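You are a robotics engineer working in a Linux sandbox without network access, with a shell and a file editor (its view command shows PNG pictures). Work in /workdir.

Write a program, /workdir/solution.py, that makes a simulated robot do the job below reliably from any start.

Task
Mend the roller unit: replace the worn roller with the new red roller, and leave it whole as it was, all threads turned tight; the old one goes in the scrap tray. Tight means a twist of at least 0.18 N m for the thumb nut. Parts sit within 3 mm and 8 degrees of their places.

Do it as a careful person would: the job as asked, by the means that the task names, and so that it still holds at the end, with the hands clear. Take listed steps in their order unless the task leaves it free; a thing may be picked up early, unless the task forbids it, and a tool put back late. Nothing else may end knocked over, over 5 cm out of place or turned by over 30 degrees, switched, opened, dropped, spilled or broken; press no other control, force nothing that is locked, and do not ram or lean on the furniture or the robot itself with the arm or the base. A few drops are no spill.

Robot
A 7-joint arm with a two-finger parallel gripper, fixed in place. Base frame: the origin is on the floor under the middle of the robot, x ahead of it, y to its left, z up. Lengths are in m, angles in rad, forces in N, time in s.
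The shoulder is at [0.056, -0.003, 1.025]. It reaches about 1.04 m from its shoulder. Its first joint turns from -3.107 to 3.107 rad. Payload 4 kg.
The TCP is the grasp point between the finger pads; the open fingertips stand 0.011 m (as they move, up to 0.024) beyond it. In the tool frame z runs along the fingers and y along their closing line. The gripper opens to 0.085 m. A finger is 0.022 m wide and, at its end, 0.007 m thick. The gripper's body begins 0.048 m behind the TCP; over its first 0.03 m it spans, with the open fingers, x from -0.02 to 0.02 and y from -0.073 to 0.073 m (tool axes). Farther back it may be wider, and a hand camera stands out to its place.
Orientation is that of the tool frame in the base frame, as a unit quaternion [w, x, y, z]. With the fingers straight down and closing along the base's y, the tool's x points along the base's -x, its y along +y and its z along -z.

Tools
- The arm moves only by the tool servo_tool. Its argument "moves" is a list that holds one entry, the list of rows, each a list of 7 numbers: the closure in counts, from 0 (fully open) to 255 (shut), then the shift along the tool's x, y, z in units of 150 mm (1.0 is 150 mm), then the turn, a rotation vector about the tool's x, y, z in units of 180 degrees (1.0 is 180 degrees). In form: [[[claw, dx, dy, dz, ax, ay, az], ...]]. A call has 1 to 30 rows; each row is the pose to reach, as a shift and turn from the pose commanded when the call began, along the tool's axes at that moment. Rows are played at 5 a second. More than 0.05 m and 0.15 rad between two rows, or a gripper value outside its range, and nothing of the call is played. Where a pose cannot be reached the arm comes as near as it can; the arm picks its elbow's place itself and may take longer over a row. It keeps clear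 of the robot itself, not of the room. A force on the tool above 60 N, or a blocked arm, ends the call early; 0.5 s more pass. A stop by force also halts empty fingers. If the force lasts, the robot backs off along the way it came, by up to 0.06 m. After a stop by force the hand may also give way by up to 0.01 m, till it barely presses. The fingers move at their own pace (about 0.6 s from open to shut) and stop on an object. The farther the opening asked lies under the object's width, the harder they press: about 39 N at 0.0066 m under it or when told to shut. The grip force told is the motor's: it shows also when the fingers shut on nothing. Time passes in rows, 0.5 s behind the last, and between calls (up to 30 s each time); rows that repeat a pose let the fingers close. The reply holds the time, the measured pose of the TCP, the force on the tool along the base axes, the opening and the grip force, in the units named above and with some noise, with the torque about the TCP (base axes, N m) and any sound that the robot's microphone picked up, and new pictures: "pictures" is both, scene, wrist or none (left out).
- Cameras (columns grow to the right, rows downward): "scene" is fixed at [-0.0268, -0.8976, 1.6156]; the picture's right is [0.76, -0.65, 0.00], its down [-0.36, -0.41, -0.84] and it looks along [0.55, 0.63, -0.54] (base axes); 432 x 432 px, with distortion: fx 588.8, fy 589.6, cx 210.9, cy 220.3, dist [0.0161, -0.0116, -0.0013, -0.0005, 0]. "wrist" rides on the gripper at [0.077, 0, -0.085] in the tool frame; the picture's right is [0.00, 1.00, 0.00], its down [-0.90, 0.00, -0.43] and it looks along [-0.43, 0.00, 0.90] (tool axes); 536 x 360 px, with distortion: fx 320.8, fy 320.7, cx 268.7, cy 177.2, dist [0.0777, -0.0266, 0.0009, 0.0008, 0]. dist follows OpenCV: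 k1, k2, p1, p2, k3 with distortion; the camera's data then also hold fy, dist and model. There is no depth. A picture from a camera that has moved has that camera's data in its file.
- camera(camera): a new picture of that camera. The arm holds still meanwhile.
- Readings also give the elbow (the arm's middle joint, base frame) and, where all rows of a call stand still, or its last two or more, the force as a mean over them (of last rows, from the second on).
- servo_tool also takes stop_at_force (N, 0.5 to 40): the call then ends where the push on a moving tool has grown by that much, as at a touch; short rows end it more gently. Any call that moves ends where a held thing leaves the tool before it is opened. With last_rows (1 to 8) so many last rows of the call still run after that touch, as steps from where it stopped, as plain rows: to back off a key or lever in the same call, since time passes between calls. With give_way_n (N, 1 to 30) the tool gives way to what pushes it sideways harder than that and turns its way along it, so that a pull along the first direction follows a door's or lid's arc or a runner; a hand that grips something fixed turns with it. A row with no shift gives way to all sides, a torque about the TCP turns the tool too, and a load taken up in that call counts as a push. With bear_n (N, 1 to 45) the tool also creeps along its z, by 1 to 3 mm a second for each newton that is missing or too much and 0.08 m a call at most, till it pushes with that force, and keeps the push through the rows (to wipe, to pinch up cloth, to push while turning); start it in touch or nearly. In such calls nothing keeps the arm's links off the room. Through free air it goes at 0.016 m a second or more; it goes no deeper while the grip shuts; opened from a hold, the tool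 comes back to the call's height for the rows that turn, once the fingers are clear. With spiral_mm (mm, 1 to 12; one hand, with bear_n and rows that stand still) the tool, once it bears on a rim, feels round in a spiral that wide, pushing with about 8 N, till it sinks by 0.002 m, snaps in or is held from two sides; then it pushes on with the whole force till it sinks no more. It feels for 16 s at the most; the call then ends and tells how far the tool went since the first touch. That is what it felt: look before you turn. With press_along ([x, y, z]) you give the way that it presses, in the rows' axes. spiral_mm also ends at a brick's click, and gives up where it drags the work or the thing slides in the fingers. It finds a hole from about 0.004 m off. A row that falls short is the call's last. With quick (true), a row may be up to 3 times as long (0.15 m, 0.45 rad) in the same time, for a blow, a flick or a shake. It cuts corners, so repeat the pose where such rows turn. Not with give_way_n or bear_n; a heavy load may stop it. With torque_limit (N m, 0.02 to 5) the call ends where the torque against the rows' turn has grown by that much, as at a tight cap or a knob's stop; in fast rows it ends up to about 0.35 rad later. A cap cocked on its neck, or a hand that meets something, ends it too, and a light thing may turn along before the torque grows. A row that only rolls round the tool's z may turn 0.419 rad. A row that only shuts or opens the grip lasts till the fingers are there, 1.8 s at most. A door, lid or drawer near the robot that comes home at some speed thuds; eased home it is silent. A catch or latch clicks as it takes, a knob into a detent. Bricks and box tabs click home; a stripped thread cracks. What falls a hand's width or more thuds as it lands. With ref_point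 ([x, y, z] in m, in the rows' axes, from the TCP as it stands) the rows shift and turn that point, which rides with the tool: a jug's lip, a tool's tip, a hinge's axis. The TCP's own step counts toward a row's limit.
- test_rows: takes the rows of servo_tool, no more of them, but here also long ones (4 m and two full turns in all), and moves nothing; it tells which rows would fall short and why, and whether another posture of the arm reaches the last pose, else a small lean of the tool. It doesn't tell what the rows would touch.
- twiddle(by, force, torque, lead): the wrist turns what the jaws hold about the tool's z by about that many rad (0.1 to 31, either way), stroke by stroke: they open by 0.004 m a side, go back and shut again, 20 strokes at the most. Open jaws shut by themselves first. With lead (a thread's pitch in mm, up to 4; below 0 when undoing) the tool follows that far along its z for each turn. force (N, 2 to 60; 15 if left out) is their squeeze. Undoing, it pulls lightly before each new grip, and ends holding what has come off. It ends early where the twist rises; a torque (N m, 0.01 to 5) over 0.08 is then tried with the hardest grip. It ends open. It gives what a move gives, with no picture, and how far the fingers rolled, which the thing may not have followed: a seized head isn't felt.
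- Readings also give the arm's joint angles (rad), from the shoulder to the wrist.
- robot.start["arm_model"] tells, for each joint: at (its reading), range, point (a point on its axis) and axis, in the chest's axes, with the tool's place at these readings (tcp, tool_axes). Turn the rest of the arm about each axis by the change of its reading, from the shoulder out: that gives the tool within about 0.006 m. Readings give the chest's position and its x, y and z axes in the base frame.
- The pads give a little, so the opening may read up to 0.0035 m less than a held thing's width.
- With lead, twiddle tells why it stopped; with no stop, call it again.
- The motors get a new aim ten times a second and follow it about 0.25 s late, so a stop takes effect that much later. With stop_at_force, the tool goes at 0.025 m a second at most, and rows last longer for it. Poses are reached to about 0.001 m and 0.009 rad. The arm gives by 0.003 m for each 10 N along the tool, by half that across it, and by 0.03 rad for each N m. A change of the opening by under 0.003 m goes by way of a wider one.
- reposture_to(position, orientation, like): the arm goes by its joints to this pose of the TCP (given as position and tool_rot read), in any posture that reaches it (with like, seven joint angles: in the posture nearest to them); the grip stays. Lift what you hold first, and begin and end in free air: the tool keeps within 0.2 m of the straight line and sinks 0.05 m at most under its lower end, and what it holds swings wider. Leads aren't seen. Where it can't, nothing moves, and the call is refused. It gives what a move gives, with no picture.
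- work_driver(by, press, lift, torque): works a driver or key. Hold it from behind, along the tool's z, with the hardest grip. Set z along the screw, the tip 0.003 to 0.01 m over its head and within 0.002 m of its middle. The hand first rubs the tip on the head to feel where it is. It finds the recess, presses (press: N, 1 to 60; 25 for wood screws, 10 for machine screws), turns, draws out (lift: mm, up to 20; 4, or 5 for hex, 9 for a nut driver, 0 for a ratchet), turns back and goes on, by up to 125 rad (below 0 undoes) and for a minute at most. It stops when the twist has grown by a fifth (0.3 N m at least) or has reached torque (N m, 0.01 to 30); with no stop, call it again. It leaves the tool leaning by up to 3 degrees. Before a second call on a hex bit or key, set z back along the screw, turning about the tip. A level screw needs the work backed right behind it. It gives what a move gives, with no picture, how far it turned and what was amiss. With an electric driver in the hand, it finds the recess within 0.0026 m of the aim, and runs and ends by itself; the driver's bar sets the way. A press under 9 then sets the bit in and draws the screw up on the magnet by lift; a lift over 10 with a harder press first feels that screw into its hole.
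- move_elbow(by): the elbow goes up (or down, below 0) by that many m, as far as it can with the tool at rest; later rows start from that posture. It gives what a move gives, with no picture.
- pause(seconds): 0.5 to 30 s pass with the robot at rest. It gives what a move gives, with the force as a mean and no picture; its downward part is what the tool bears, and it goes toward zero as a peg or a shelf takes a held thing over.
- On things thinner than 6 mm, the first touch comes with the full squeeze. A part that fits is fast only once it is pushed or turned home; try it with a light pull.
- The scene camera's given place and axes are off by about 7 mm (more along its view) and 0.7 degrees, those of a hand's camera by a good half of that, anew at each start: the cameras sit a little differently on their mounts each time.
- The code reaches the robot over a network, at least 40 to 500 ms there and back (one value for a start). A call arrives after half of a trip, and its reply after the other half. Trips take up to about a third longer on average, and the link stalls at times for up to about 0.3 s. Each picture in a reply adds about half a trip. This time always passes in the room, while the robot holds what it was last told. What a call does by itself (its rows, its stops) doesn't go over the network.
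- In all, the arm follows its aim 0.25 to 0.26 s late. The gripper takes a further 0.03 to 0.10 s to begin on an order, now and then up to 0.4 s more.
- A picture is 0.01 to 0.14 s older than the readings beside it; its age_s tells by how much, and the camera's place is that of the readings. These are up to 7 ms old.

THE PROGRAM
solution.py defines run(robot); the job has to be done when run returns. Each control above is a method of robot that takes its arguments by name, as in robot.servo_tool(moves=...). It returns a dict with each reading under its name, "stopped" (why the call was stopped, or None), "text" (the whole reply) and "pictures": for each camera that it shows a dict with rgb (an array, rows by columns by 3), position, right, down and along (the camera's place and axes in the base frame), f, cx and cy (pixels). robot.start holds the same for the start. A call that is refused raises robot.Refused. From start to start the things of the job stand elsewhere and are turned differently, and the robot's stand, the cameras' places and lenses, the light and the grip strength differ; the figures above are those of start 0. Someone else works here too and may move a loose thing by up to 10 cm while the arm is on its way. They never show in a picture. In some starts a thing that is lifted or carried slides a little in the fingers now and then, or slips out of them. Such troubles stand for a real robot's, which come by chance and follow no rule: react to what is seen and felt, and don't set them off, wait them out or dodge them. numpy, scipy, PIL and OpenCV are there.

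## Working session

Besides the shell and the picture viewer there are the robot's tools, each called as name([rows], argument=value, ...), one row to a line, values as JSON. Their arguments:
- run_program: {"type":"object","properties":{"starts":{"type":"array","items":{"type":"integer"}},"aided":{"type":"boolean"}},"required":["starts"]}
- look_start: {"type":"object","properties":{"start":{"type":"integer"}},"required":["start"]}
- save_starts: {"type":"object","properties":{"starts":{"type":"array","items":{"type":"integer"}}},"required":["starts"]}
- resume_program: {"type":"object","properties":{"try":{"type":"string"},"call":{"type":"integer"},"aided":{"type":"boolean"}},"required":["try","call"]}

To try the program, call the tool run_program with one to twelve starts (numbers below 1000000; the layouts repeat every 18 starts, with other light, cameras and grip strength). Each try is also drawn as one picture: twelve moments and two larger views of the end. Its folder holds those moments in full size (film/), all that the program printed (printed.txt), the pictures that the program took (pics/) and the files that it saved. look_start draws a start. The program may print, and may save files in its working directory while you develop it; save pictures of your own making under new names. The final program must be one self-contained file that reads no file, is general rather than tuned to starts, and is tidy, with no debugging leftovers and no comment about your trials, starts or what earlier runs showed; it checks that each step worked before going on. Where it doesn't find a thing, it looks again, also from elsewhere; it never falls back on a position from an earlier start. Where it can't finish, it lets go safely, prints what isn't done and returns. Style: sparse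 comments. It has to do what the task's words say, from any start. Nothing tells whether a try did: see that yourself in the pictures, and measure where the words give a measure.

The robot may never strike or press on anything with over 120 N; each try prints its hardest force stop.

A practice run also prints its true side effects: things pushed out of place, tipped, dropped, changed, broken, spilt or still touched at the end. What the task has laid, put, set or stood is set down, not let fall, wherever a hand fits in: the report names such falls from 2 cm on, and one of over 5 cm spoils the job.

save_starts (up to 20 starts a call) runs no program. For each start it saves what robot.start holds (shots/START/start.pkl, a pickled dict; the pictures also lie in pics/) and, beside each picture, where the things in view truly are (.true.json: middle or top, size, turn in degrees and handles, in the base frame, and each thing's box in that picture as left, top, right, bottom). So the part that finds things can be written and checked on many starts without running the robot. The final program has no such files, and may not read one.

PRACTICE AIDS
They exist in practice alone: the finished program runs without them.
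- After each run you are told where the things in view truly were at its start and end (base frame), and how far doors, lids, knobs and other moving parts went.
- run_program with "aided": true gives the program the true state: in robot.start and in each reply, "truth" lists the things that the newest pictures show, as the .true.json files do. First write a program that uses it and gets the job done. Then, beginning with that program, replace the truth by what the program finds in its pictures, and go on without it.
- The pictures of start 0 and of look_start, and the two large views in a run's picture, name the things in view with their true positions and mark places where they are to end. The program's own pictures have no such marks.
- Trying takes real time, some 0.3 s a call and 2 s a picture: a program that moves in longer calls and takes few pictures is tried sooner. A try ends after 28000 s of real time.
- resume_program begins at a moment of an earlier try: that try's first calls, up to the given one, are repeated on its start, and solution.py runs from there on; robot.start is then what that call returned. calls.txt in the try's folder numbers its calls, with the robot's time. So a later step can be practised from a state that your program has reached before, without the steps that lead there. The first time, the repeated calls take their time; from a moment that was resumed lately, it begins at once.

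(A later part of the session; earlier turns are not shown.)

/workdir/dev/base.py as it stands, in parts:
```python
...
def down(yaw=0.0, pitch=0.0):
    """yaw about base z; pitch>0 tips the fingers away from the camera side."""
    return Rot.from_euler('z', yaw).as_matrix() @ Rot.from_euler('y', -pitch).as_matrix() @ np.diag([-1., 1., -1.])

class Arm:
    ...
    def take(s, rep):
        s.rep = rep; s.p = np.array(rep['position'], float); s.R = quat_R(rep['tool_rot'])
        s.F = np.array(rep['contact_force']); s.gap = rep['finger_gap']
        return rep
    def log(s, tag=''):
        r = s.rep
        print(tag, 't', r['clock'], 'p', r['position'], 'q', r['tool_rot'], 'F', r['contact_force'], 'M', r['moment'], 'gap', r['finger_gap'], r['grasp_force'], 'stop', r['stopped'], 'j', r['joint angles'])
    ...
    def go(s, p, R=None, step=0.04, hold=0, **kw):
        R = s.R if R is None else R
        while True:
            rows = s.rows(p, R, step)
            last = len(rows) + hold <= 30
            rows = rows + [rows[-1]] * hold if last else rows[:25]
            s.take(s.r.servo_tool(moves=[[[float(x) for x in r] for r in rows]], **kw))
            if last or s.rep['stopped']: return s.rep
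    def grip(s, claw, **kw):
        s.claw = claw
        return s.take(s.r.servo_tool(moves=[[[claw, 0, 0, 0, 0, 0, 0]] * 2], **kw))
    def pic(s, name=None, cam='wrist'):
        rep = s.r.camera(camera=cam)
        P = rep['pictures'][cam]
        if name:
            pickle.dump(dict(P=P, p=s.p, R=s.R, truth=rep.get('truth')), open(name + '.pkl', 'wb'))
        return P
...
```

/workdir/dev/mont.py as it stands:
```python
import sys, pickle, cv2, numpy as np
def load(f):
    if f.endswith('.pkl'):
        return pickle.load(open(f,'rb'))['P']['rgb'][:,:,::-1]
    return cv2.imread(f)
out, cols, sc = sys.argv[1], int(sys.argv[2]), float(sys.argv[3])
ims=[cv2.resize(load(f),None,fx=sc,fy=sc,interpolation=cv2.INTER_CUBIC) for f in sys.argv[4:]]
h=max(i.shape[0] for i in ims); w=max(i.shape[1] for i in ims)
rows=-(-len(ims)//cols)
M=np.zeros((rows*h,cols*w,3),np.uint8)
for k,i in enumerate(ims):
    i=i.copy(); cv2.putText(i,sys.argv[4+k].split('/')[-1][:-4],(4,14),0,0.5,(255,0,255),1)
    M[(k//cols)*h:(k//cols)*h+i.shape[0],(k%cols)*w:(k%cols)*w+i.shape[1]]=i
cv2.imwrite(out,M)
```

View /tmp/a.png

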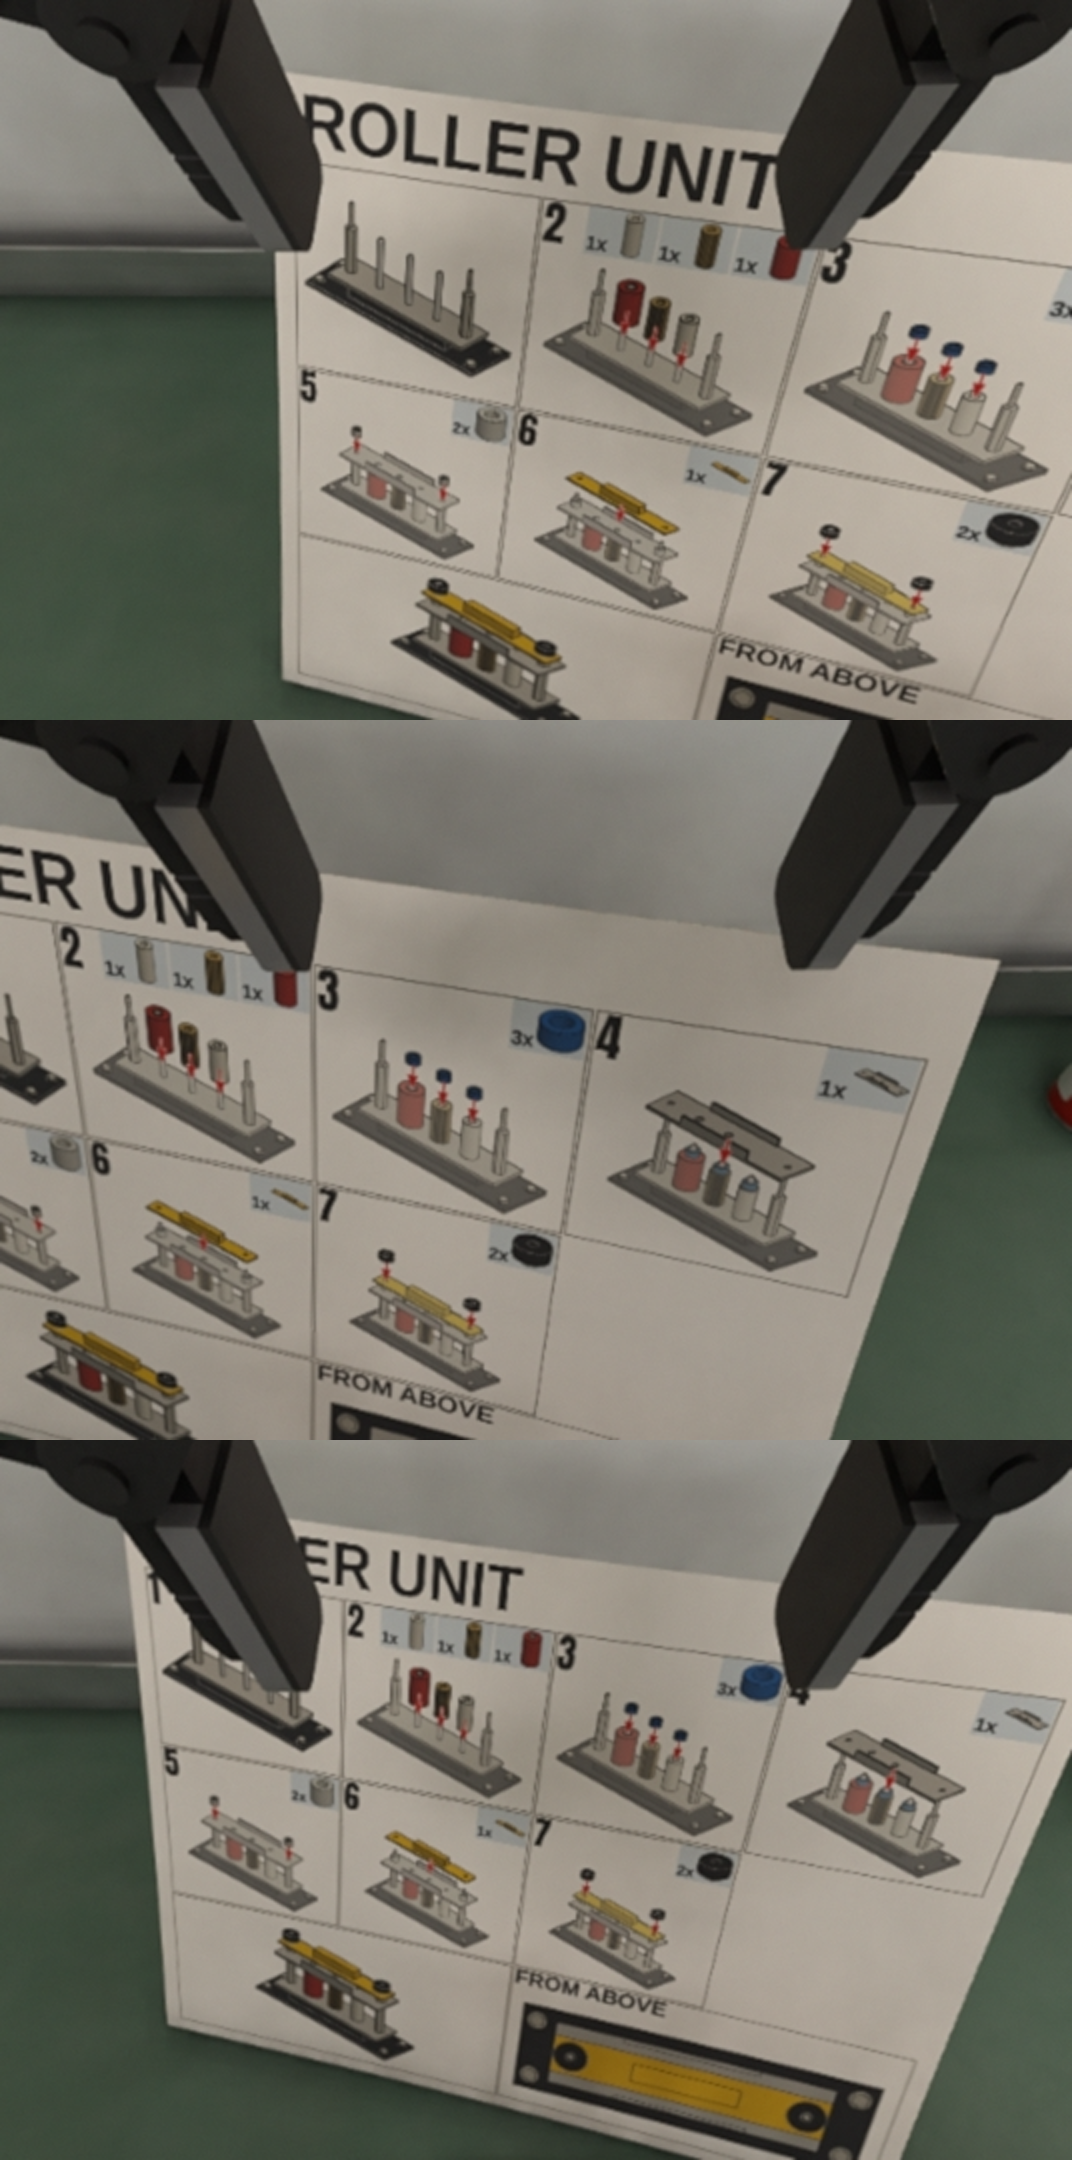

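View /tmp/b.png

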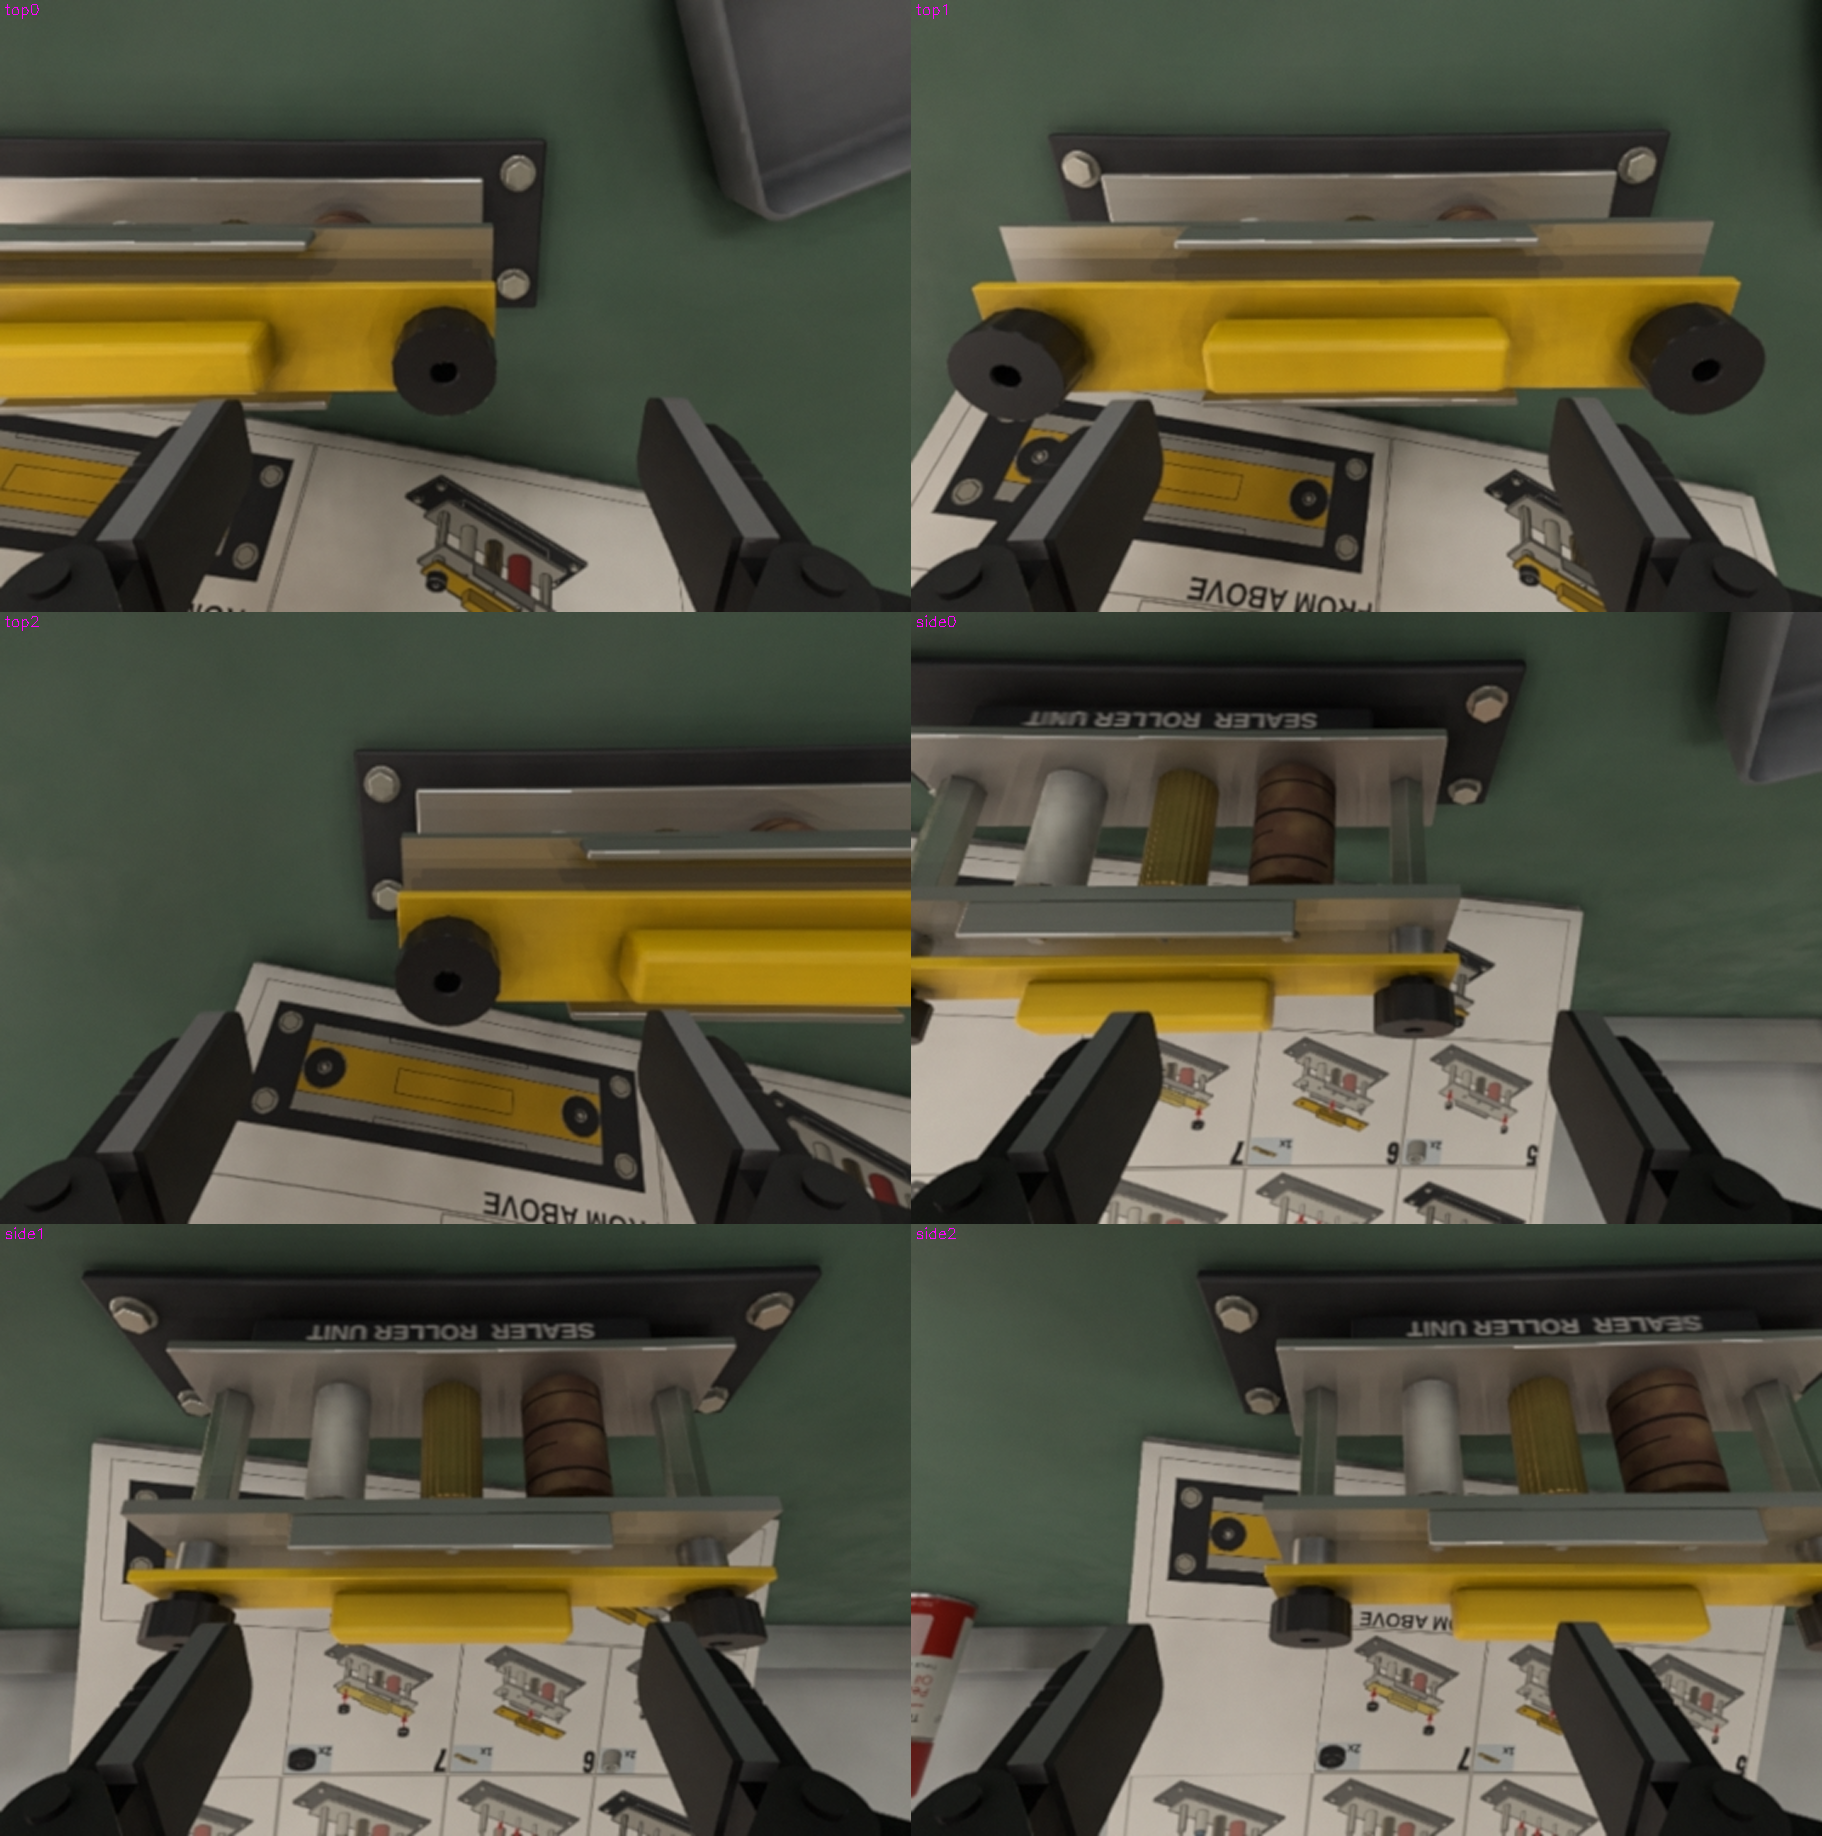

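```bash
cd /workdir/dev && cat > e2.py <<'EOF'
def run(robot):
    a = Arm(robot)
    T = {t['name']: t for t in robot.start['truth']}
    c = np.array(T['top plate']['centre'])
    R = down(np.pi / 2)
    q = Rot.from_matrix(R).as_quat(); q = [q[3], q[0], q[1], q[2]]
    a.take(robot.reposture_to(position=[c[0] - 0.12, c[1], 1.0], orientation=[float(x) for x in q], like=[0, 0.3, 0, 1.7, 0, 1.2, 1.57])); print(a.rep['text'])
    tgt = np.array([c[0] - 0.15, c[1], 0.785])
    for k in range(4):
        a.go(tgt, R); a.log('conv')
    for claw in (0, 87, 160, 207, 255):
        a.grip(claw); a.log('grip')
        a.go(tgt - [0, 0, 0.045], R, step=0.002, stop_at_force=3); a.log('touch')
        a.take(robot.pause(seconds=0.5)); a.log('  after')
        a.go(tgt, R); a.log('  up'); a.pic('gap%d' % claw)
    print(a.rep['text'])
    a.grip(120)
    a.go([tgt[0], tgt[1], 0.92], R)
    n = np.array([c[0], c[1] + 0.088, 0.92])
    a.go(n, R); a.go(n, R); a.log('over'); a.pic('over')
    n[2] = 0.877
    a.go(n, R); a.go(n, R); a.log('at'); a.pic('at')
    for k in range(3):
        a.take(robot.twiddle(by=-31, force=20, torque=1.0, lead=-1.0)); print(a.rep['text']); a.pic('tw%d' % k)
        if a.gap < 0.03: break
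EOF
cat base.py e2.py > ../solution.py
```

```text
(no output)
```

run_program(starts=[8], aided=true)

```text
start 8: the program ran to its end; ended at 251 s after 44 calls; force stops 0; side effects: unit nut0 is still touched; picture: runs/003_start8/film.png
truly, at the start (base frame, m): red roller middle [0.388, -0.241, 0.765], turned 24.0 degrees; knurled roller middle [0.56, -0.05, 0.791], turned -90.0 degrees; guide roller middle [0.56, -0.094, 0.791], turned -90.0 degrees; top plate middle [0.56, -0.05, 0.834], turned -90.0 degrees; finger guard middle [0.56, -0.05, 0.855], turned -90.0 degrees; thumb nut middle [0.56, 0.038, 0.857], turned -90.0 degrees; thumb nut middle [0.56, -0.138, 0.857], turned -90.0 degrees; worn roller middle [0.56, -0.006, 0.791], turned -90.0 degrees; unit scrap top [0.472, 0.202, 0.744], turned -66.0 degrees; scrap tray middle [0.472, 0.202, 0.759], turned -66.0 degrees; roller unit leaflet middle [0.767, -0.056, 0.873], turned -104.0 degrees
truly, at the end (base frame, m): red roller middle [0.388, -0.241, 0.765], turned 24.0 degrees; knurled roller middle [0.56, -0.05, 0.791], turned -90.0 degrees; guide roller middle [0.56, -0.094, 0.791], turned -90.0 degrees; top plate middle [0.56, -0.05, 0.834], turned -90.0 degrees; finger guard middle [0.56, -0.05, 0.855], turned -90.0 degrees; thumb nut middle [0.56, 0.038, 0.87], turned 30.0 degrees; thumb nut middle [0.56, -0.138, 0.857], turned -90.0 degrees; worn roller middle [0.56, -0.006, 0.791], turned -90.0 degrees; unit scrap top [0.472, 0.202, 0.744], turned -66.0 degrees; roller unit leaflet middle [0.767, -0.056, 0.873], turned -104.0 degrees; scrap tray middle [0.472, 0.202, 0.759], turned -66.0 degrees
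1] F [-0.8, -0.5, 0.3] M [0.01, -0.01, -0.03] gap 0.0 25.4 stop None j [0.7, 1.18, 1.443, 2.194, -1.311, 1.243, -0.147]
  up t 47.3 p [0.4101, -0.0503, 0.7849] q [0.002, -0.706, 0.708, -0.001] F [0.7, 1.1, -0.2] M [0.0, -0.02, 0.0] gap 0.0 25.7 stop None j [0.71, 1.131, 1.482, 2.189, -1.253, 1.255, -0.164]
clock: 47.3
position: [0.4101, -0.0503, 0.7849]
tool_rot: [0.002, -0.706, 0.708, -0.001]
contact_force: [0.7, 1.1, -0.2]
moment: [0.0, -0.02, 0.0]
finger_gap: 0.0
grasp_force: 25.7
joint angles: [0.71, 1.131, 1.482, 2.189, -1.253, 1.255, -0.164]
elbow: [0.363, 0.2396, 1.1973]
joints allow a turn about the tool's z of: [2.967, -5.585]
chest position: [0.0, 0.0001, 1.0247]
chest axes: [[1.0, 0.0, 0.0], [0.0, 1.0, 0.0], [0.0, 0.0, 1.0]]
over t 52.6 p [0.5604, 0.0379, 0.9199] q [-0.003, 0.71, -0.705, -0.002] F [-0.5, -0.1, -0.6] M [0.0, 0.0, -0.01] gap 0.045 0.0 stop None j [0.778, 1.072, 1.604, 1.534, -1.079, 1.621, -0.787]
at t 54.5 p [0.5601, 0.038, 0.877] q [-0.001, -0.707, 0.708, 0.002] F [0.1, -0.3, -0.3] M [-0.01, 0.01, -0.01] gap 0.045 0.1 stop None j [0.78, 1.134, 1.564, 1.59, -1.133, 1.559, -0.766]
clock: 116.4
position: [0.5597, 0.0382, 0.8802]
tool_rot: [0.002, -0.254, 0.967, -0.005]
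contact_force: [-0.1, -0.2, 0.8]
mean force: [0.07, 0.14, -0.2]
moment: [0.0, -0.03, 0.02]
finger_gap: 0.0408
grasp_force: 0.1
joint angles: [-0.447, 0.826, -0.953, 1.545, 0.726, 1.15, 2.995]
elbow: [0.3327, -0.1389, 1.3129]
chest position: [0.0, 0.0001, 1.0247]
chest axes: [[1.0, 0.0, 0.0], [0.0, 1.0, 0.0], [0.0, 0.0, 1.0]]
fingers rolled: -14.661
strokes: 5
clock: 184.8
position: [0.5602, 0.0383, 0.8832]
tool_rot: [0.002, -0.255, 0.967, 0.005]
contact_force: [-0.5, -0.4, -0.8]
mean force: [-0.12, 0.09, 0.04]
moment: [-0.01, -0.04, 0.0]
finger_gap: 0.0408
grasp_force: 0.0
joint angles: [-0.478, 0.85, -1.009, 1.534, 0.749, 1.178, 2.99]
elbow: [0.3342, -0.1513, 1.3065]
chest position: [0.0, 0.0001, 1.0247]
chest axes: [[1.0, 0.0, 0.0], [0.0, 1.0, 0.0], [0.0, 0.0, 1.0]]
fingers rolled: -12.566
strokes: 5
clock: 250.7
position: [0.5597, 0.0378, 0.8899]
tool_rot: [-0.001, -0.258, 0.966, 0.007]
contact_force: [-0.5, 0.0, -0.5]
moment: [0.02, 0.0, 0.02]
finger_gap: 0.0264
grasp_force: 33.9
joint angles: [-0.503, 0.874, -1.077, 1.52, 0.784, 1.23, 2.972]
elbow: [0.3369, -0.1632, 1.2969]
chest position: [0.0, 0.0001, 1.0247]
chest axes: [[1.0, 0.0, 0.0], [0.0, 1.0, 0.0], [0.0, 0.0, 1.0]]
fingers rolled: -12.566
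strokes: 5
stopped: it has come off its thread and is still held
```

```bash
cd /workdir; R=runs/003_start8; head -c 7000 $R/printed.txt; tail -22 $R/calls.txt; python3 dev/mont.py /tmp/b.png 3 1.1 $R/gap{0,160,207,255}.pkl $R/over.pkl $R/at.pkl $R/tw?.pkl
```

```text
clock: 10.0
position: [0.4401, -0.0499, 1.0001]
tool_rot: [0.002, -0.707, 0.708, 0.002]
contact_force: [-0.5, -1.0, 0.6]
moment: [0.01, -0.02, 0.01]
finger_gap: 0.0851
grasp_force: 0.0
joint angles: [0.806, 0.878, 1.859, 1.78, -0.834, 1.656, -0.464]
elbow: [0.2982, 0.2281, 1.2886]
chest position: [0.0, 0.0001, 1.0247]
chest axes: [[1.0, 0.0, 0.0], [0.0, 1.0, 0.0], [0.0, 0.0, 1.0]]
conv t 12.0 p [0.4092, -0.0525, 0.7851] q [-0.001, -0.706, 0.708, -0.001] F [-0.4, -0.2, 0.2] M [0.01, -0.02, -0.01] gap 0.0851 0.1 stop None j [0.714, 1.171, 1.522, 2.189, -1.264, 1.302, -0.15]
conv t 12.7 p [0.4098, -0.0498, 0.7844] q [0.002, 0.709, -0.705, 0.002] F [-0.5, 0.7, 0.6] M [-0.01, -0.02, 0.0] gap 0.0851 0.0 stop None j [0.723, 1.171, 1.52, 2.187, -1.265, 1.3, -0.152]
conv t 13.5 p [0.4106, -0.0497, 0.7849] q [-0.001, -0.706, 0.708, 0.002] F [0.1, -0.2, 0.9] M [0.02, -0.02, -0.02] gap 0.0851 0.1 stop None j [0.716, 1.171, 1.517, 2.178, -1.258, 1.307, -0.164]
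conv t 14.3 p [0.4104, -0.0499, 0.785] q [0.003, -0.707, 0.708, -0.002] F [0.2, 0.2, 0.3] M [-0.01, 0.04, 0.02] gap 0.0851 0.0 stop None j [0.716, 1.166, 1.518, 2.19, -1.269, 1.3, -0.15]
grip t 15.3 p [0.4106, -0.0499, 0.785] q [0.003, -0.706, 0.708, -0.002] F [0.2, 0.6, -0.6] M [-0.01, 0.02, 0.0] gap 0.0851 0.2 stop None j [0.716, 1.166, 1.518, 2.19, -1.271, 1.3, -0.15]
touch t 19.8 p [0.4102, -0.0493, 0.751] q [0.002, 0.709, -0.705, 0.002] F [0.0, 0.4, 0.4] M [-0.01, 0.02, -0.05] gap 0.0851 0.4 stop stopped in row 20: the force on the tool changed by as much as was asked; the commanded pose now lies on the row's line, as far along as the tool got j [0.7, 1.234, 1.445, 2.203, -1.363, 1.271, -0.115]
  after t 20.9 p [0.4102, -0.0492, 0.751] q [0.002, 0.709, -0.705, 0.002] F [-0.9, 0.4, -0.4] M [-0.01, 0.02, 0.01] gap 0.0851 0.3 stop None j [0.7, 1.234, 1.445, 2.203, -1.365, 1.271, -0.115]
  up t 21.7 p [0.4093, -0.0508, 0.7853] q [-0.003, 0.707, -0.707, -0.001] F [-0.3, 0.5, 0.8] M [0.03, 0.0, 0.05] gap 0.0851 0.1 stop None j [0.709, 1.155, 1.508, 2.189, -1.262, 1.292, -0.148]
grip t 23.0 p [0.4093, -0.0507, 0.7851] q [-0.002, 0.707, -0.707, -0.001] F [-0.2, 0.3, 0.9] M [0.04, -0.03, -0.04] gap 0.0566 0.1 stop None j [0.709, 1.155, 1.508, 2.187, -1.26, 1.292, -0.15]
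touch t 26.5 p [0.4095, -0.0501, 0.7598] q [-0.002, 0.707, -0.707, -0.002] F [0.3, 0.0, 0.6] M [0.02, 0.01, 0.02] gap 0.0566 0.2 stop stopped in row 15: the force on the tool changed by as much as was asked; the commanded pose now lies on the row's line, as far along as the tool got j [0.693, 1.208, 1.454, 2.199, -1.335, 1.274, -0.122]
  after t 27.6 p [0.4097, -0.0501, 0.7598] q [-0.002, 0.707, -0.707, -0.001] F [-0.6, 0.2, 0.6] M [0.01, -0.01, 0.0] gap 0.0566 0.1 stop None j [0.693, 1.206, 1.454, 2.199, -1.337, 1.274, -0.122]
  up t 28.4 p [0.4098, -0.0505, 0.7851] q [-0.001, -0.707, 0.708, 0.0] F [1.2, 0.4, -1.0] M [0.0, 0.0, 0.0] gap 0.0566 0.0 stop None j [0.716, 1.155, 1.506, 2.183, -1.255, 1.286, -0.164]
grip t 29.7 p [0.4098, -0.0505, 0.7849] q [0.002, 0.707, -0.707, -0.001] F [-0.1, -0.4, -0.4] M [0.0, 0.0, -0.03] gap 0.0319 0.2 stop None j [0.716, 1.157, 1.504, 2.182, -1.253, 1.286, -0.164]
touch t 32.9 p [0.41, -0.0498, 0.7633] q [0.001, 0.707, -0.707, -0.001] F [-0.1, 0.1, -0.2] M [0.02, 0.0, 0.0] gap 0.0319 0.0 stop stopped in row 13: the force on the tool changed by as much as was asked; the commanded pose now lies on the row's line, as far along as the tool got j [0.702, 1.201, 1.461, 2.194, -1.319, 1.272, -0.138]
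  after t 33.9 p [0.4101, -0.0498, 0.7633] q [0.002, 0.707, -0.707, -0.001] F [-0.1, -0.9, 0.2] M [0.01, 0.02, 0.02] gap 0.0319 0.1 stop None j [0.702, 1.201, 1.461, 2.192, -1.319, 1.272, -0.14]
  up t 34.7 p [0.4106, -0.0499, 0.7849] q [-0.002, 0.707, -0.707, 0.001] F [-0.3, 0.0, 0.6] M [0.06, 0.04, 0.0] gap 0.0319 0.1 stop None j [0.714, 1.152, 1.503, 2.187, -1.26, 1.283, -0.159]
grip t 36.0 p [0.4101, -0.05, 0.7847] q [-0.001, 0.707, -0.707, 0.0] F [-1.0, 1.0, -0.2] M [0.0, 0.02, 0.0] gap 0.0159 0.1 stop None j [0.714, 1.154, 1.503, 2.187, -1.26, 1.283, -0.159]
touch t 39.1 p [0.4103, -0.0502, 0.7642] q [-0.001, 0.707, -0.707, 0.0] F [-0.1, 0.1, 0.1] M [-0.03, 0.0, 0.0] gap 0.0164 0.1 stop stopped in row 13: the force on the tool changed by as much as was asked; the commanded pose now lies on the row's line, as far along as the tool got j [0.698, 1.187, 1.452, 2.197, -1.319, 1.258, -0.134]
  after t 40.2 p [0.4103, -0.05, 0.7643] q [-0.001, 0.707, -0.707, 0.0] F [-0.2, -0.5, -0.6] M [0.0, 0.03, 0.0] gap 0.0164 0.0 stop None j [0.698, 1.187, 1.452, 2.197, -1.319, 1.258, -0.134]
  up t 41.0 p [0.4098, -0.0497, 0.785] q [-0.002, 0.707, -0.707, 0.001] F [0.6, -0.1, 0.3] M [-0.03, -0.01, 0.03] gap 0.0164 0.1 stop None j [0.714, 1.141, 1.494, 2.19, -1.257, 1.269, -0.161]
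grip t 42.3 p [0.4098, -0.0498, 0.7846] q [-0.002, 0.707, -0.707, 0.001] F [-0.3, 0.0, -0.1] M [0.0, 0.0, 0.0] gap 0.0 25.5 stop None j [0.714, 1.143, 1.492, 2.189, -1.257, 1.269, -0.161]
touch t 45.5 p [0.41, -0.0501, 0.7639] q [-0.002, -0.707, 0.708, 0.0] F [0.3, 0.0, -0.3] M [0.03, 0.0, -0.03] gap 0.0 26.0 stop stopped in row 13: the force on the tool changed by as much as was asked; the commanded pose now lies on the row's line, as far along as the tool got j [0.7, 1.18, 1.443, 2.194, -1.311, 1.243, -0.147]
  after t 46.5 p [0.41, -0.0501, 0.7639] q [-0.003, -0.707, 0.708, -0.001] F [-0.8, -0.5, 0.3] M [0.01, -0.01, -0.03] gap 0.0 25.4 stop None j [0.7, 1.18, 1.443, 2.194, -1.311, 1.243, -0.147]
  up t 47.3 p [0.4101, -0.0503, 0.7849] q [0.002, -0.706, 0.708, -0.001] F [0.7, 1.1, -0.2] M [0.0, -0.02, 0.0] gap 0.0 25.7 stop None j [0.71, 1.131, 1.482, 2.189, -1.253, 1.255, -0.164]
clock: 47.3
position: [0.4101, -0.0503, 0.7849]
tool_rot: [0.002, -0.706, 0.708, -0.001]
contact_force: [0.7, 1.1, -0.2]
moment: [0.0, -0.02, 0.0]
finger_gap: 0.0
grasp_force: 25.7
joint angles: [0.71, 1.131, 1.482, 2.189, -1.253, 1.255, -0.164]
elbow: [0.363, 0.2396, 1.1973]
joints allow a turn about the tool's z of: [2.967, -5.585]
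chest position: [0.0, 0.0001, 1.0247]
chest axes: [[1.0, 0.0, 0.0], [0.0, 1.0, 0.0], [0.0, 0.0, 1.0]]
over t 52.6 p [0.5604, 0.0379, 0.9199] q [-0.003, 0.71, -0.705, -0.002] F [-0.5, -0.1, -0.6] M [0.0, 0.0, -0.01] gap 0.045 0.0 stop None j [0.778, 1.072, 1.604, 1.534, -1.079, 1.621, -0.787]
at t 54.5 p [0.5601, 0.038, 0.877] q [-0.001, -0.707, 0.708, 0.002] F [0.1, -0.3, -0.3] M [-0.01, 0.01, -0.01] gap 0.045 0.1 stop None j [0.78, 1.134, 1.564, 1.59, -1.133, 1.559, -0.766]
clock: 116.4
position: [0.5597, 0.0382, 0.8802]
tool_rot: [0.002, -0.254, 0.967, -0.005]
contact_force: [-0.1, -0.2, 0.8]
mean force: [0.07, 0.14, -0.2]
moment: [0.0, -0.03, 0.02]
finger_gap: 0.0408
grasp_force: 0.1
joint angles: [-0.447, 0.826, -0.953, 1.545, 0.726, 1.15, 2.995]
elbow: [0.3327, -0.1389, 1.3129]
chest position: [0.0, 0.0001, 1.0247]
chest axes: [[1.0, 0.0, 0.0], [0.0, 1.0, 0.0], [0.0, 0.0, 1.0]]
fingers rolled: -14.661
strokes: 5
clock: 184.8
position: [0.5602, 0.0383, 0.8832]
t23 40.2 s pause
24 41.0 s servo_tool
25 41.0 s camera
26 42.3 s servo_tool
27 45.5 s servo_tool
28 46.5 s pause
29 47.3 s servo_tool
30 47.4 s camera
31 48.8 s servo_tool
32 50.2 s servo_tool
33 51.8 s servo_tool
34 52.6 s servo_tool
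35 52.6 s camera
36 53.7 s servo_tool
37 54.5 s servo_tool
38 54.5 s camera
39 116.4 s twiddle
40 116.5 s camera
41 184.8 s twiddle
42 184.8 s camera
43 250.7 s twiddle
44 250.8 s camera
```

View /tmp/b.png

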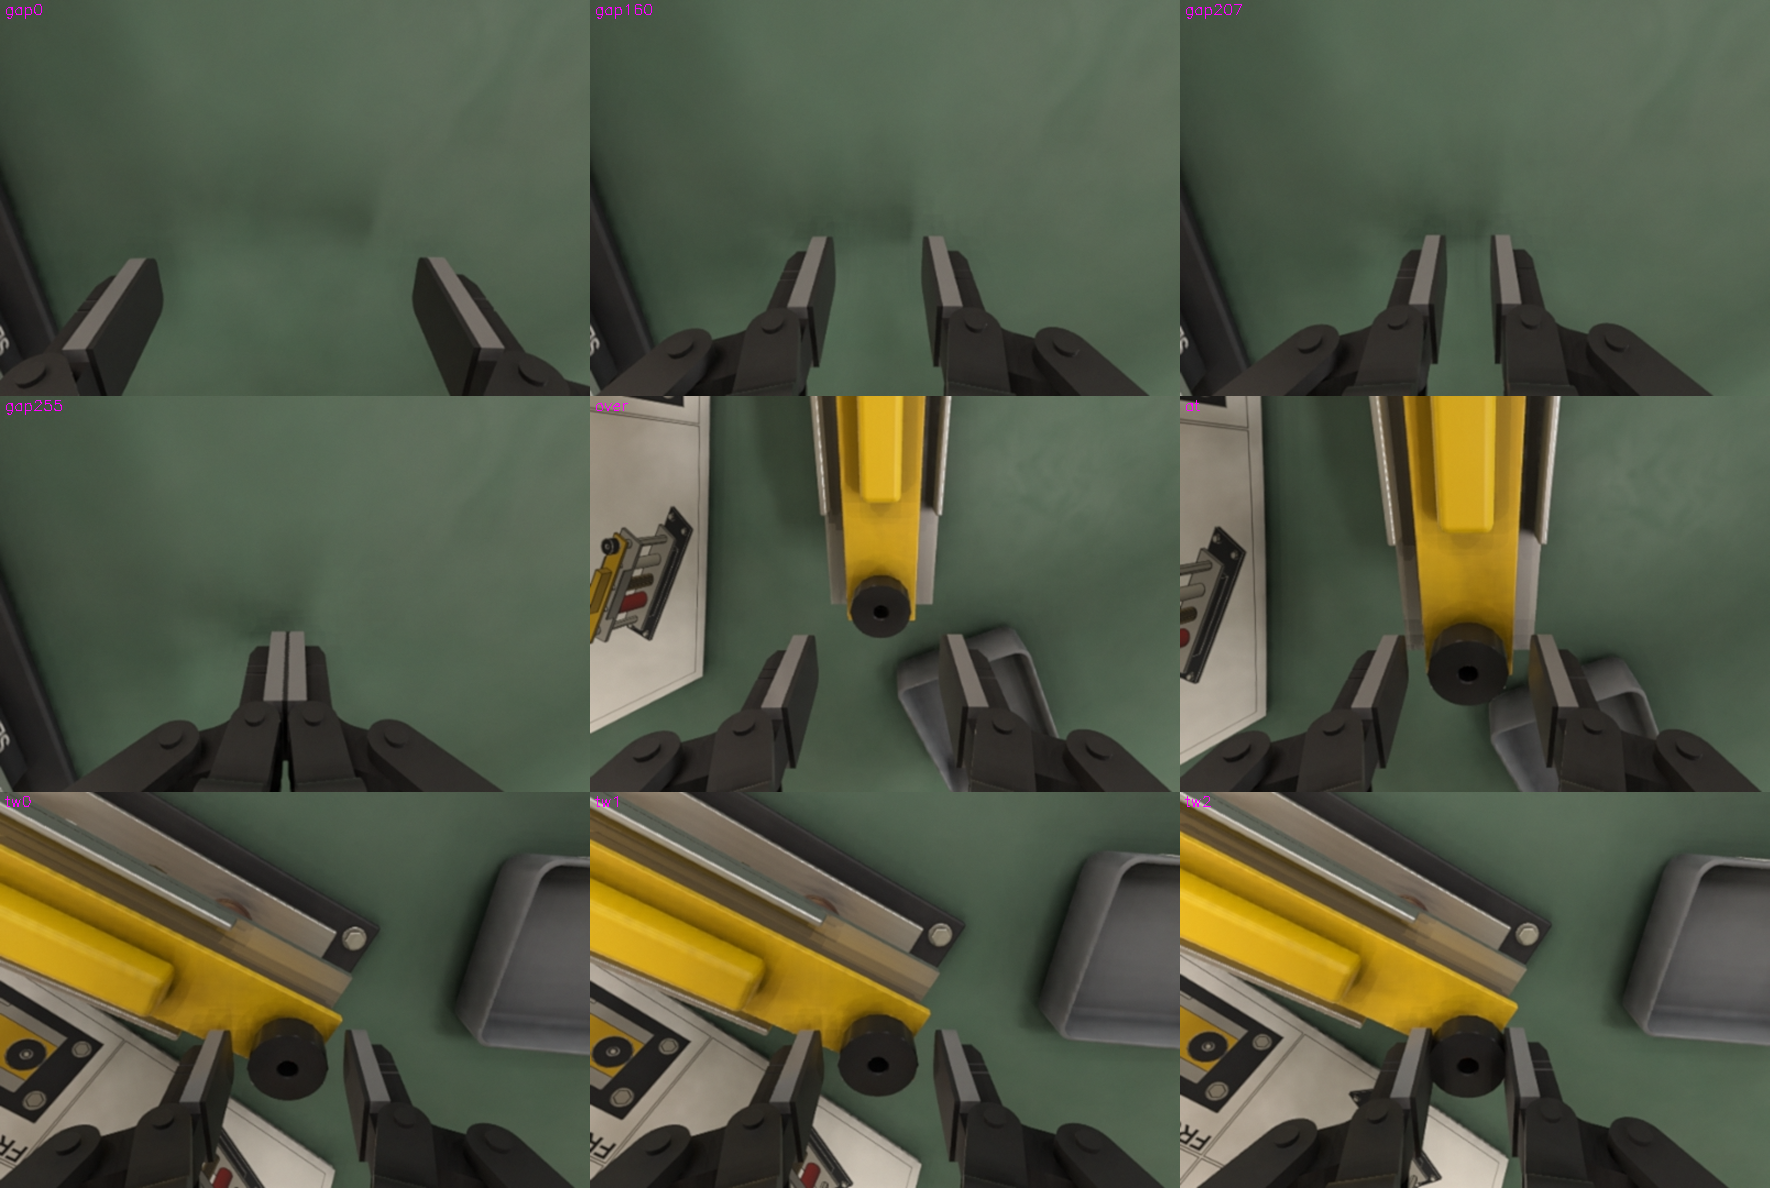

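View /workdir/runs/003_start8/film.png

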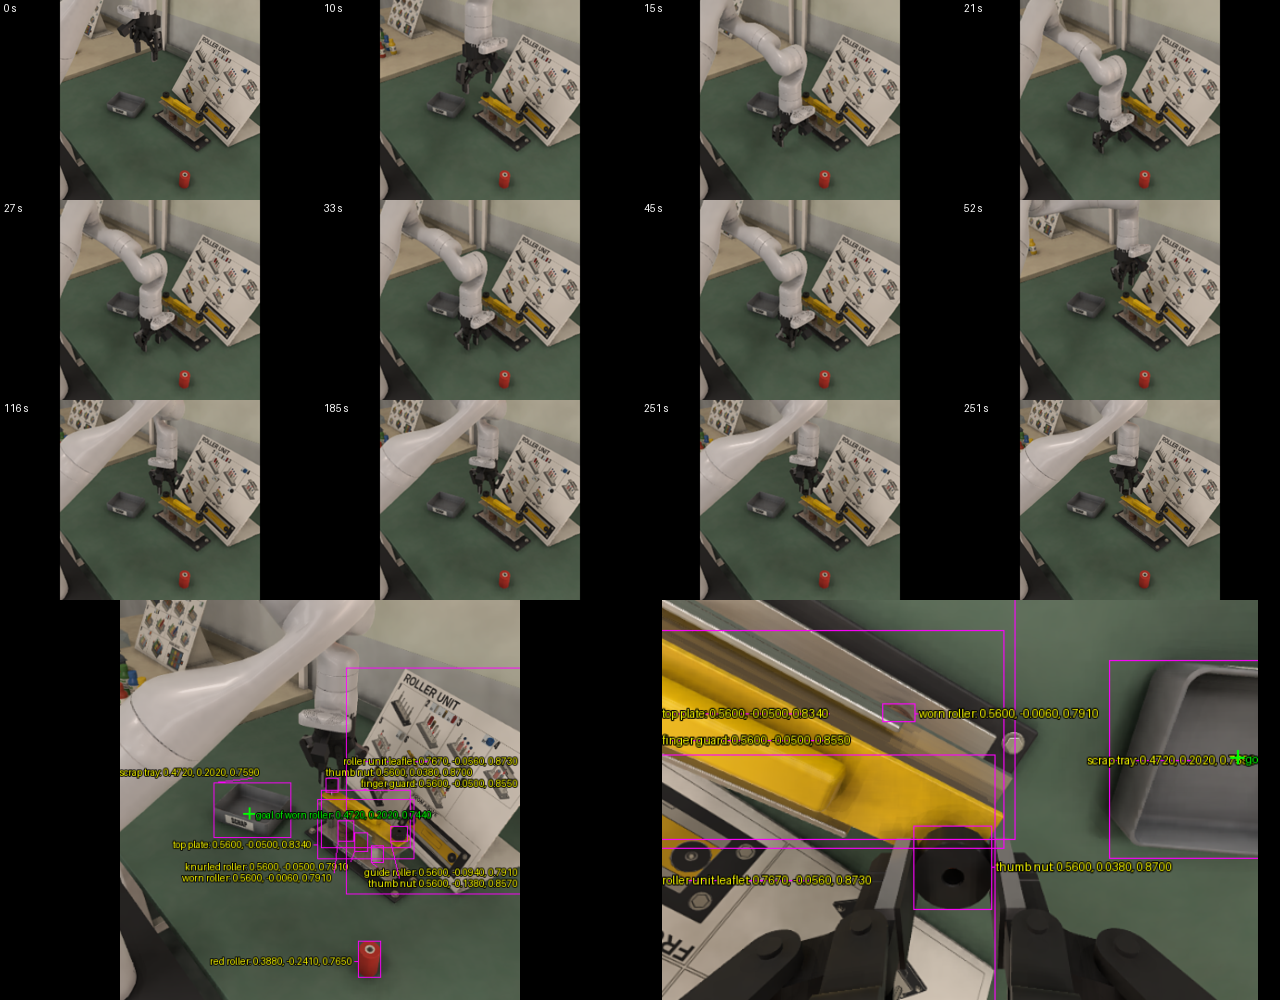

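```bash
cd /workdir/dev && cat > base.py <<'EOF'
import numpy as np, cv2, pickle
from scipy.spatial.transform import Rotation as Rot
PI = np.pi

def quat_R(q):
    return Rot.from_quat([q[1], q[2], q[3], q[0]]).as_matrix()

def down(yaw=0.0, pitch=0.0):
    return Rot.from_euler('z', yaw).as_matrix() @ Rot.from_euler('y', -pitch).as_matrix() @ np.diag([-1., 1., -1.])

def tip(gap):
    return float(np.interp(gap, [0, .016, .032, .0566, .085], [.0239, .0242, .0233, .0198, .011]))

def counts(gap):
    return float(np.clip(255 * (1 - gap / 0.0855), 0, 255))

class Arm:
    def __init__(s, robot):
        s.r = robot; s.take(robot.start); s.n = 0
        s.claw = 255 if robot.start['grasp_force'] > 5 else counts(s.gap)
    def take(s, rep):
        s.rep = rep; s.p = np.array(rep['position'], float); s.R = quat_R(rep['tool_rot'])
        s.F = np.array(rep['contact_force']); s.gap = rep['finger_gap']
        y = np.arctan2(-s.R[0, 1], s.R[1, 1]); ref = rep['joint angles'][6] + PI
        s.yaw = ref + (y - ref + PI) % (2 * PI) - PI
        return rep
    def log(s, tag=''):
        r = s.rep
        e = Rot.from_matrix(s.R @ down(s.yaw).T).as_rotvec()
        print(tag, 't', r['clock'], 'p', r['position'], 'yaw %.4f tilt %.4f %.4f' % (s.yaw, e[0], e[1]), 'F', r.get('mean force', r['contact_force']), 'M', r['moment'], 'gap', r['finger_gap'], r['grasp_force'], 'stop', r['stopped'])
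    def play(s, rows, **kw):
        return s.take(s.r.servo_tool(moves=[[[float(x) for x in r] for r in rows]], **kw))
    def go(s, p, yaw=None, step=0.04, hold=0, pitch=0.0, **kw):
        yaw = s.yaw if yaw is None else yaw
        p = np.array(p, float)
        while True:
            tilt0 = Rot.from_matrix(down(s.yaw).T @ s.R).as_rotvec(); tilt1 = Rot.from_matrix(down(yaw).T @ down(yaw, pitch)).as_rotvec()
            n = int(max(1, np.ceil(np.linalg.norm(p - s.p) / step), np.ceil(np.hypot(yaw - s.yaw, np.linalg.norm(tilt1 - tilt0)) / 0.135)))
            rows = []
            for k in range(1, n + 1):
                f = k / n
                Rk = down(s.yaw + f * (yaw - s.yaw)) @ Rot.from_rotvec(tilt0 + f * (tilt1 - tilt0)).as_matrix()
                rows.append([s.claw, *(s.R.T @ (p - s.p) * f / 0.15), *(Rot.from_matrix(s.R.T @ Rk).as_rotvec() / PI)])
            last = n + hold <= 30 and abs(yaw - s.yaw) < 3.0
            s.play(rows + [rows[-1]] * hold if last else rows[:min(21, n - 1)], **kw)
            if last or s.rep['stopped']: return s.rep
    def fine(s, p, yaw, tol=0.0003, atol=0.004, n=5):
        for k in range(n):
            s.go(p, yaw)
            if np.linalg.norm((s.p - p)[:2]) < tol and abs(s.yaw - yaw) < atol: break
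    def grip(s, claw, **kw):
        s.claw = claw
        return s.play([[claw, 0, 0, 0, 0, 0, 0]] * 2, **kw)
    def pic(s, name=None, cam='wrist'):
        rep = s.r.camera(camera=cam)
        P = rep['pictures'][cam]
        if name:
            pickle.dump(dict(P=P, p=s.p, R=s.R, gap=s.gap, truth=rep.get('truth'), rep={k: v for k, v in rep.items() if k not in ('pictures', 'truth')}), open(name + '.pkl', 'wb'))
        return P
EOF
cat > e3.py <<'EOF'
def run(robot):
    a = Arm(robot)
    c = np.array([0.56, -0.05, 0.74]); Y = PI / 2
    def up(z=0.93): a.go([a.p[0], a.p[1], z])
    def put(xy, zt, name, opening):
        a.go([xy[0], xy[1], 0.93], Y); a.fine([xy[0], xy[1], zt + 0.008], Y)
        a.go([xy[0], xy[1], zt - 0.005], Y, step=0.001, stop_at_force=3); a.log('put ' + name)
        a.grip(counts(opening)); a.pic('put_' + name); a.go(a.p + [0, 0, 0.035]); a.pic('parked_' + name); up()
    def get(xy, z, name, opening):
        a.grip(counts(opening))
        a.go([xy[0], xy[1], 0.93], Y); a.fine([xy[0], xy[1], z + 0.035], Y); a.pic('above_' + name)
        a.fine([xy[0], xy[1], z], Y, atol=0.002); a.log('at ' + name); a.pic('at_' + name)
        a.grip(255); a.log('gripped'); a.pic('held0_' + name)
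        a.go([xy[0], xy[1], z + 0.04], Y, step=0.005); a.log('lifted'); a.pic('held1_' + name); up()
    up(0.92); a.pic('held1_nutA'); up()
    put(c[:2] + [-0.1, 0.09], 0.74 + 0.877 - 0.849, 'nutA', 0.042)
    tgt = np.array([c[0] - 0.1, c[1], 0.93])
    a.go(tgt, Y)
    for k in range(8):
        a.go(tgt, Y, hold=k // 4 * 3); a.log('conv')
    for k in range(6):
        a.play([[a.claw, 0, 0, 0, 0, 0, 0]]); a.log('still')
    for k in range(8):
        a.play([[a.claw, 0.0002 / 0.15, 0, 0, 0, 0, 0]]); a.log('creep')
    a.grip(counts(0.042))
    n = c + [0, -0.088, 0.137]
    a.go(n + [0, 0, 0.05], Y); a.fine(n, Y)
    for k in range(5):
        a.take(robot.twiddle(by=-31, force=20, torque=1.0, lead=-1.25)); a.log('twiddle'); print(a.rep['fingers rolled'], a.rep['strokes'])
        if a.rep['stopped']: break
    a.claw = 255; up()
    put(c[:2] + [-0.1, -0.09], 0.74 + 0.877 - 0.849, 'nutB', 0.042)
    get(c[:2], 0.852 + 0.0242, 'guard', 0.036)
    put(c[:2] + [-0.16, 0.03], 0.74 + 0.8762 - 0.845, 'guard', 0.036)
    for nm, dy in (('A', 0.088), ('B', -0.088)):
        get(c[:2] + [0, dy], 0.834 + 0.0242, 'sleeve' + nm, 0.03)
        put(c[:2] + [-0.1, dy / 3], 0.74 + 0.8582 - 0.831, 'sleeve' + nm, 0.03)
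    get(c[:2], 0.828 + 0.02, 'plate', 0.072)
    put(c[:2] + [-0.24, 0.03], 0.74 + 0.848 - 0.826, 'plate', 0.072)
    a.grip(counts(0.035))
    a.go(c + [0, 0.044, 0.19], Y); a.fine(c + [0, 0.044, 0.14], Y); a.pic('above_ring')
    a.go(c + [-0.07, 0.044, 0.17], PI); a.go(c + [0.06, 0.044, 0.17], 2 * PI - 0.4); a.pic('topview')
    a.go(c + [-0.03, 0.044, 0.19], 2 * PI - 0.4, pitch=0.5); a.go(c + [-0.03, 0.044, 0.15], 2 * PI - 0.4, pitch=0.6); a.pic('sideview')
    a.go(c + [0, 0.044, 0.19], Y)
EOF
cat base.py e3.py > ../solution.py
```

```text
(no output)
```

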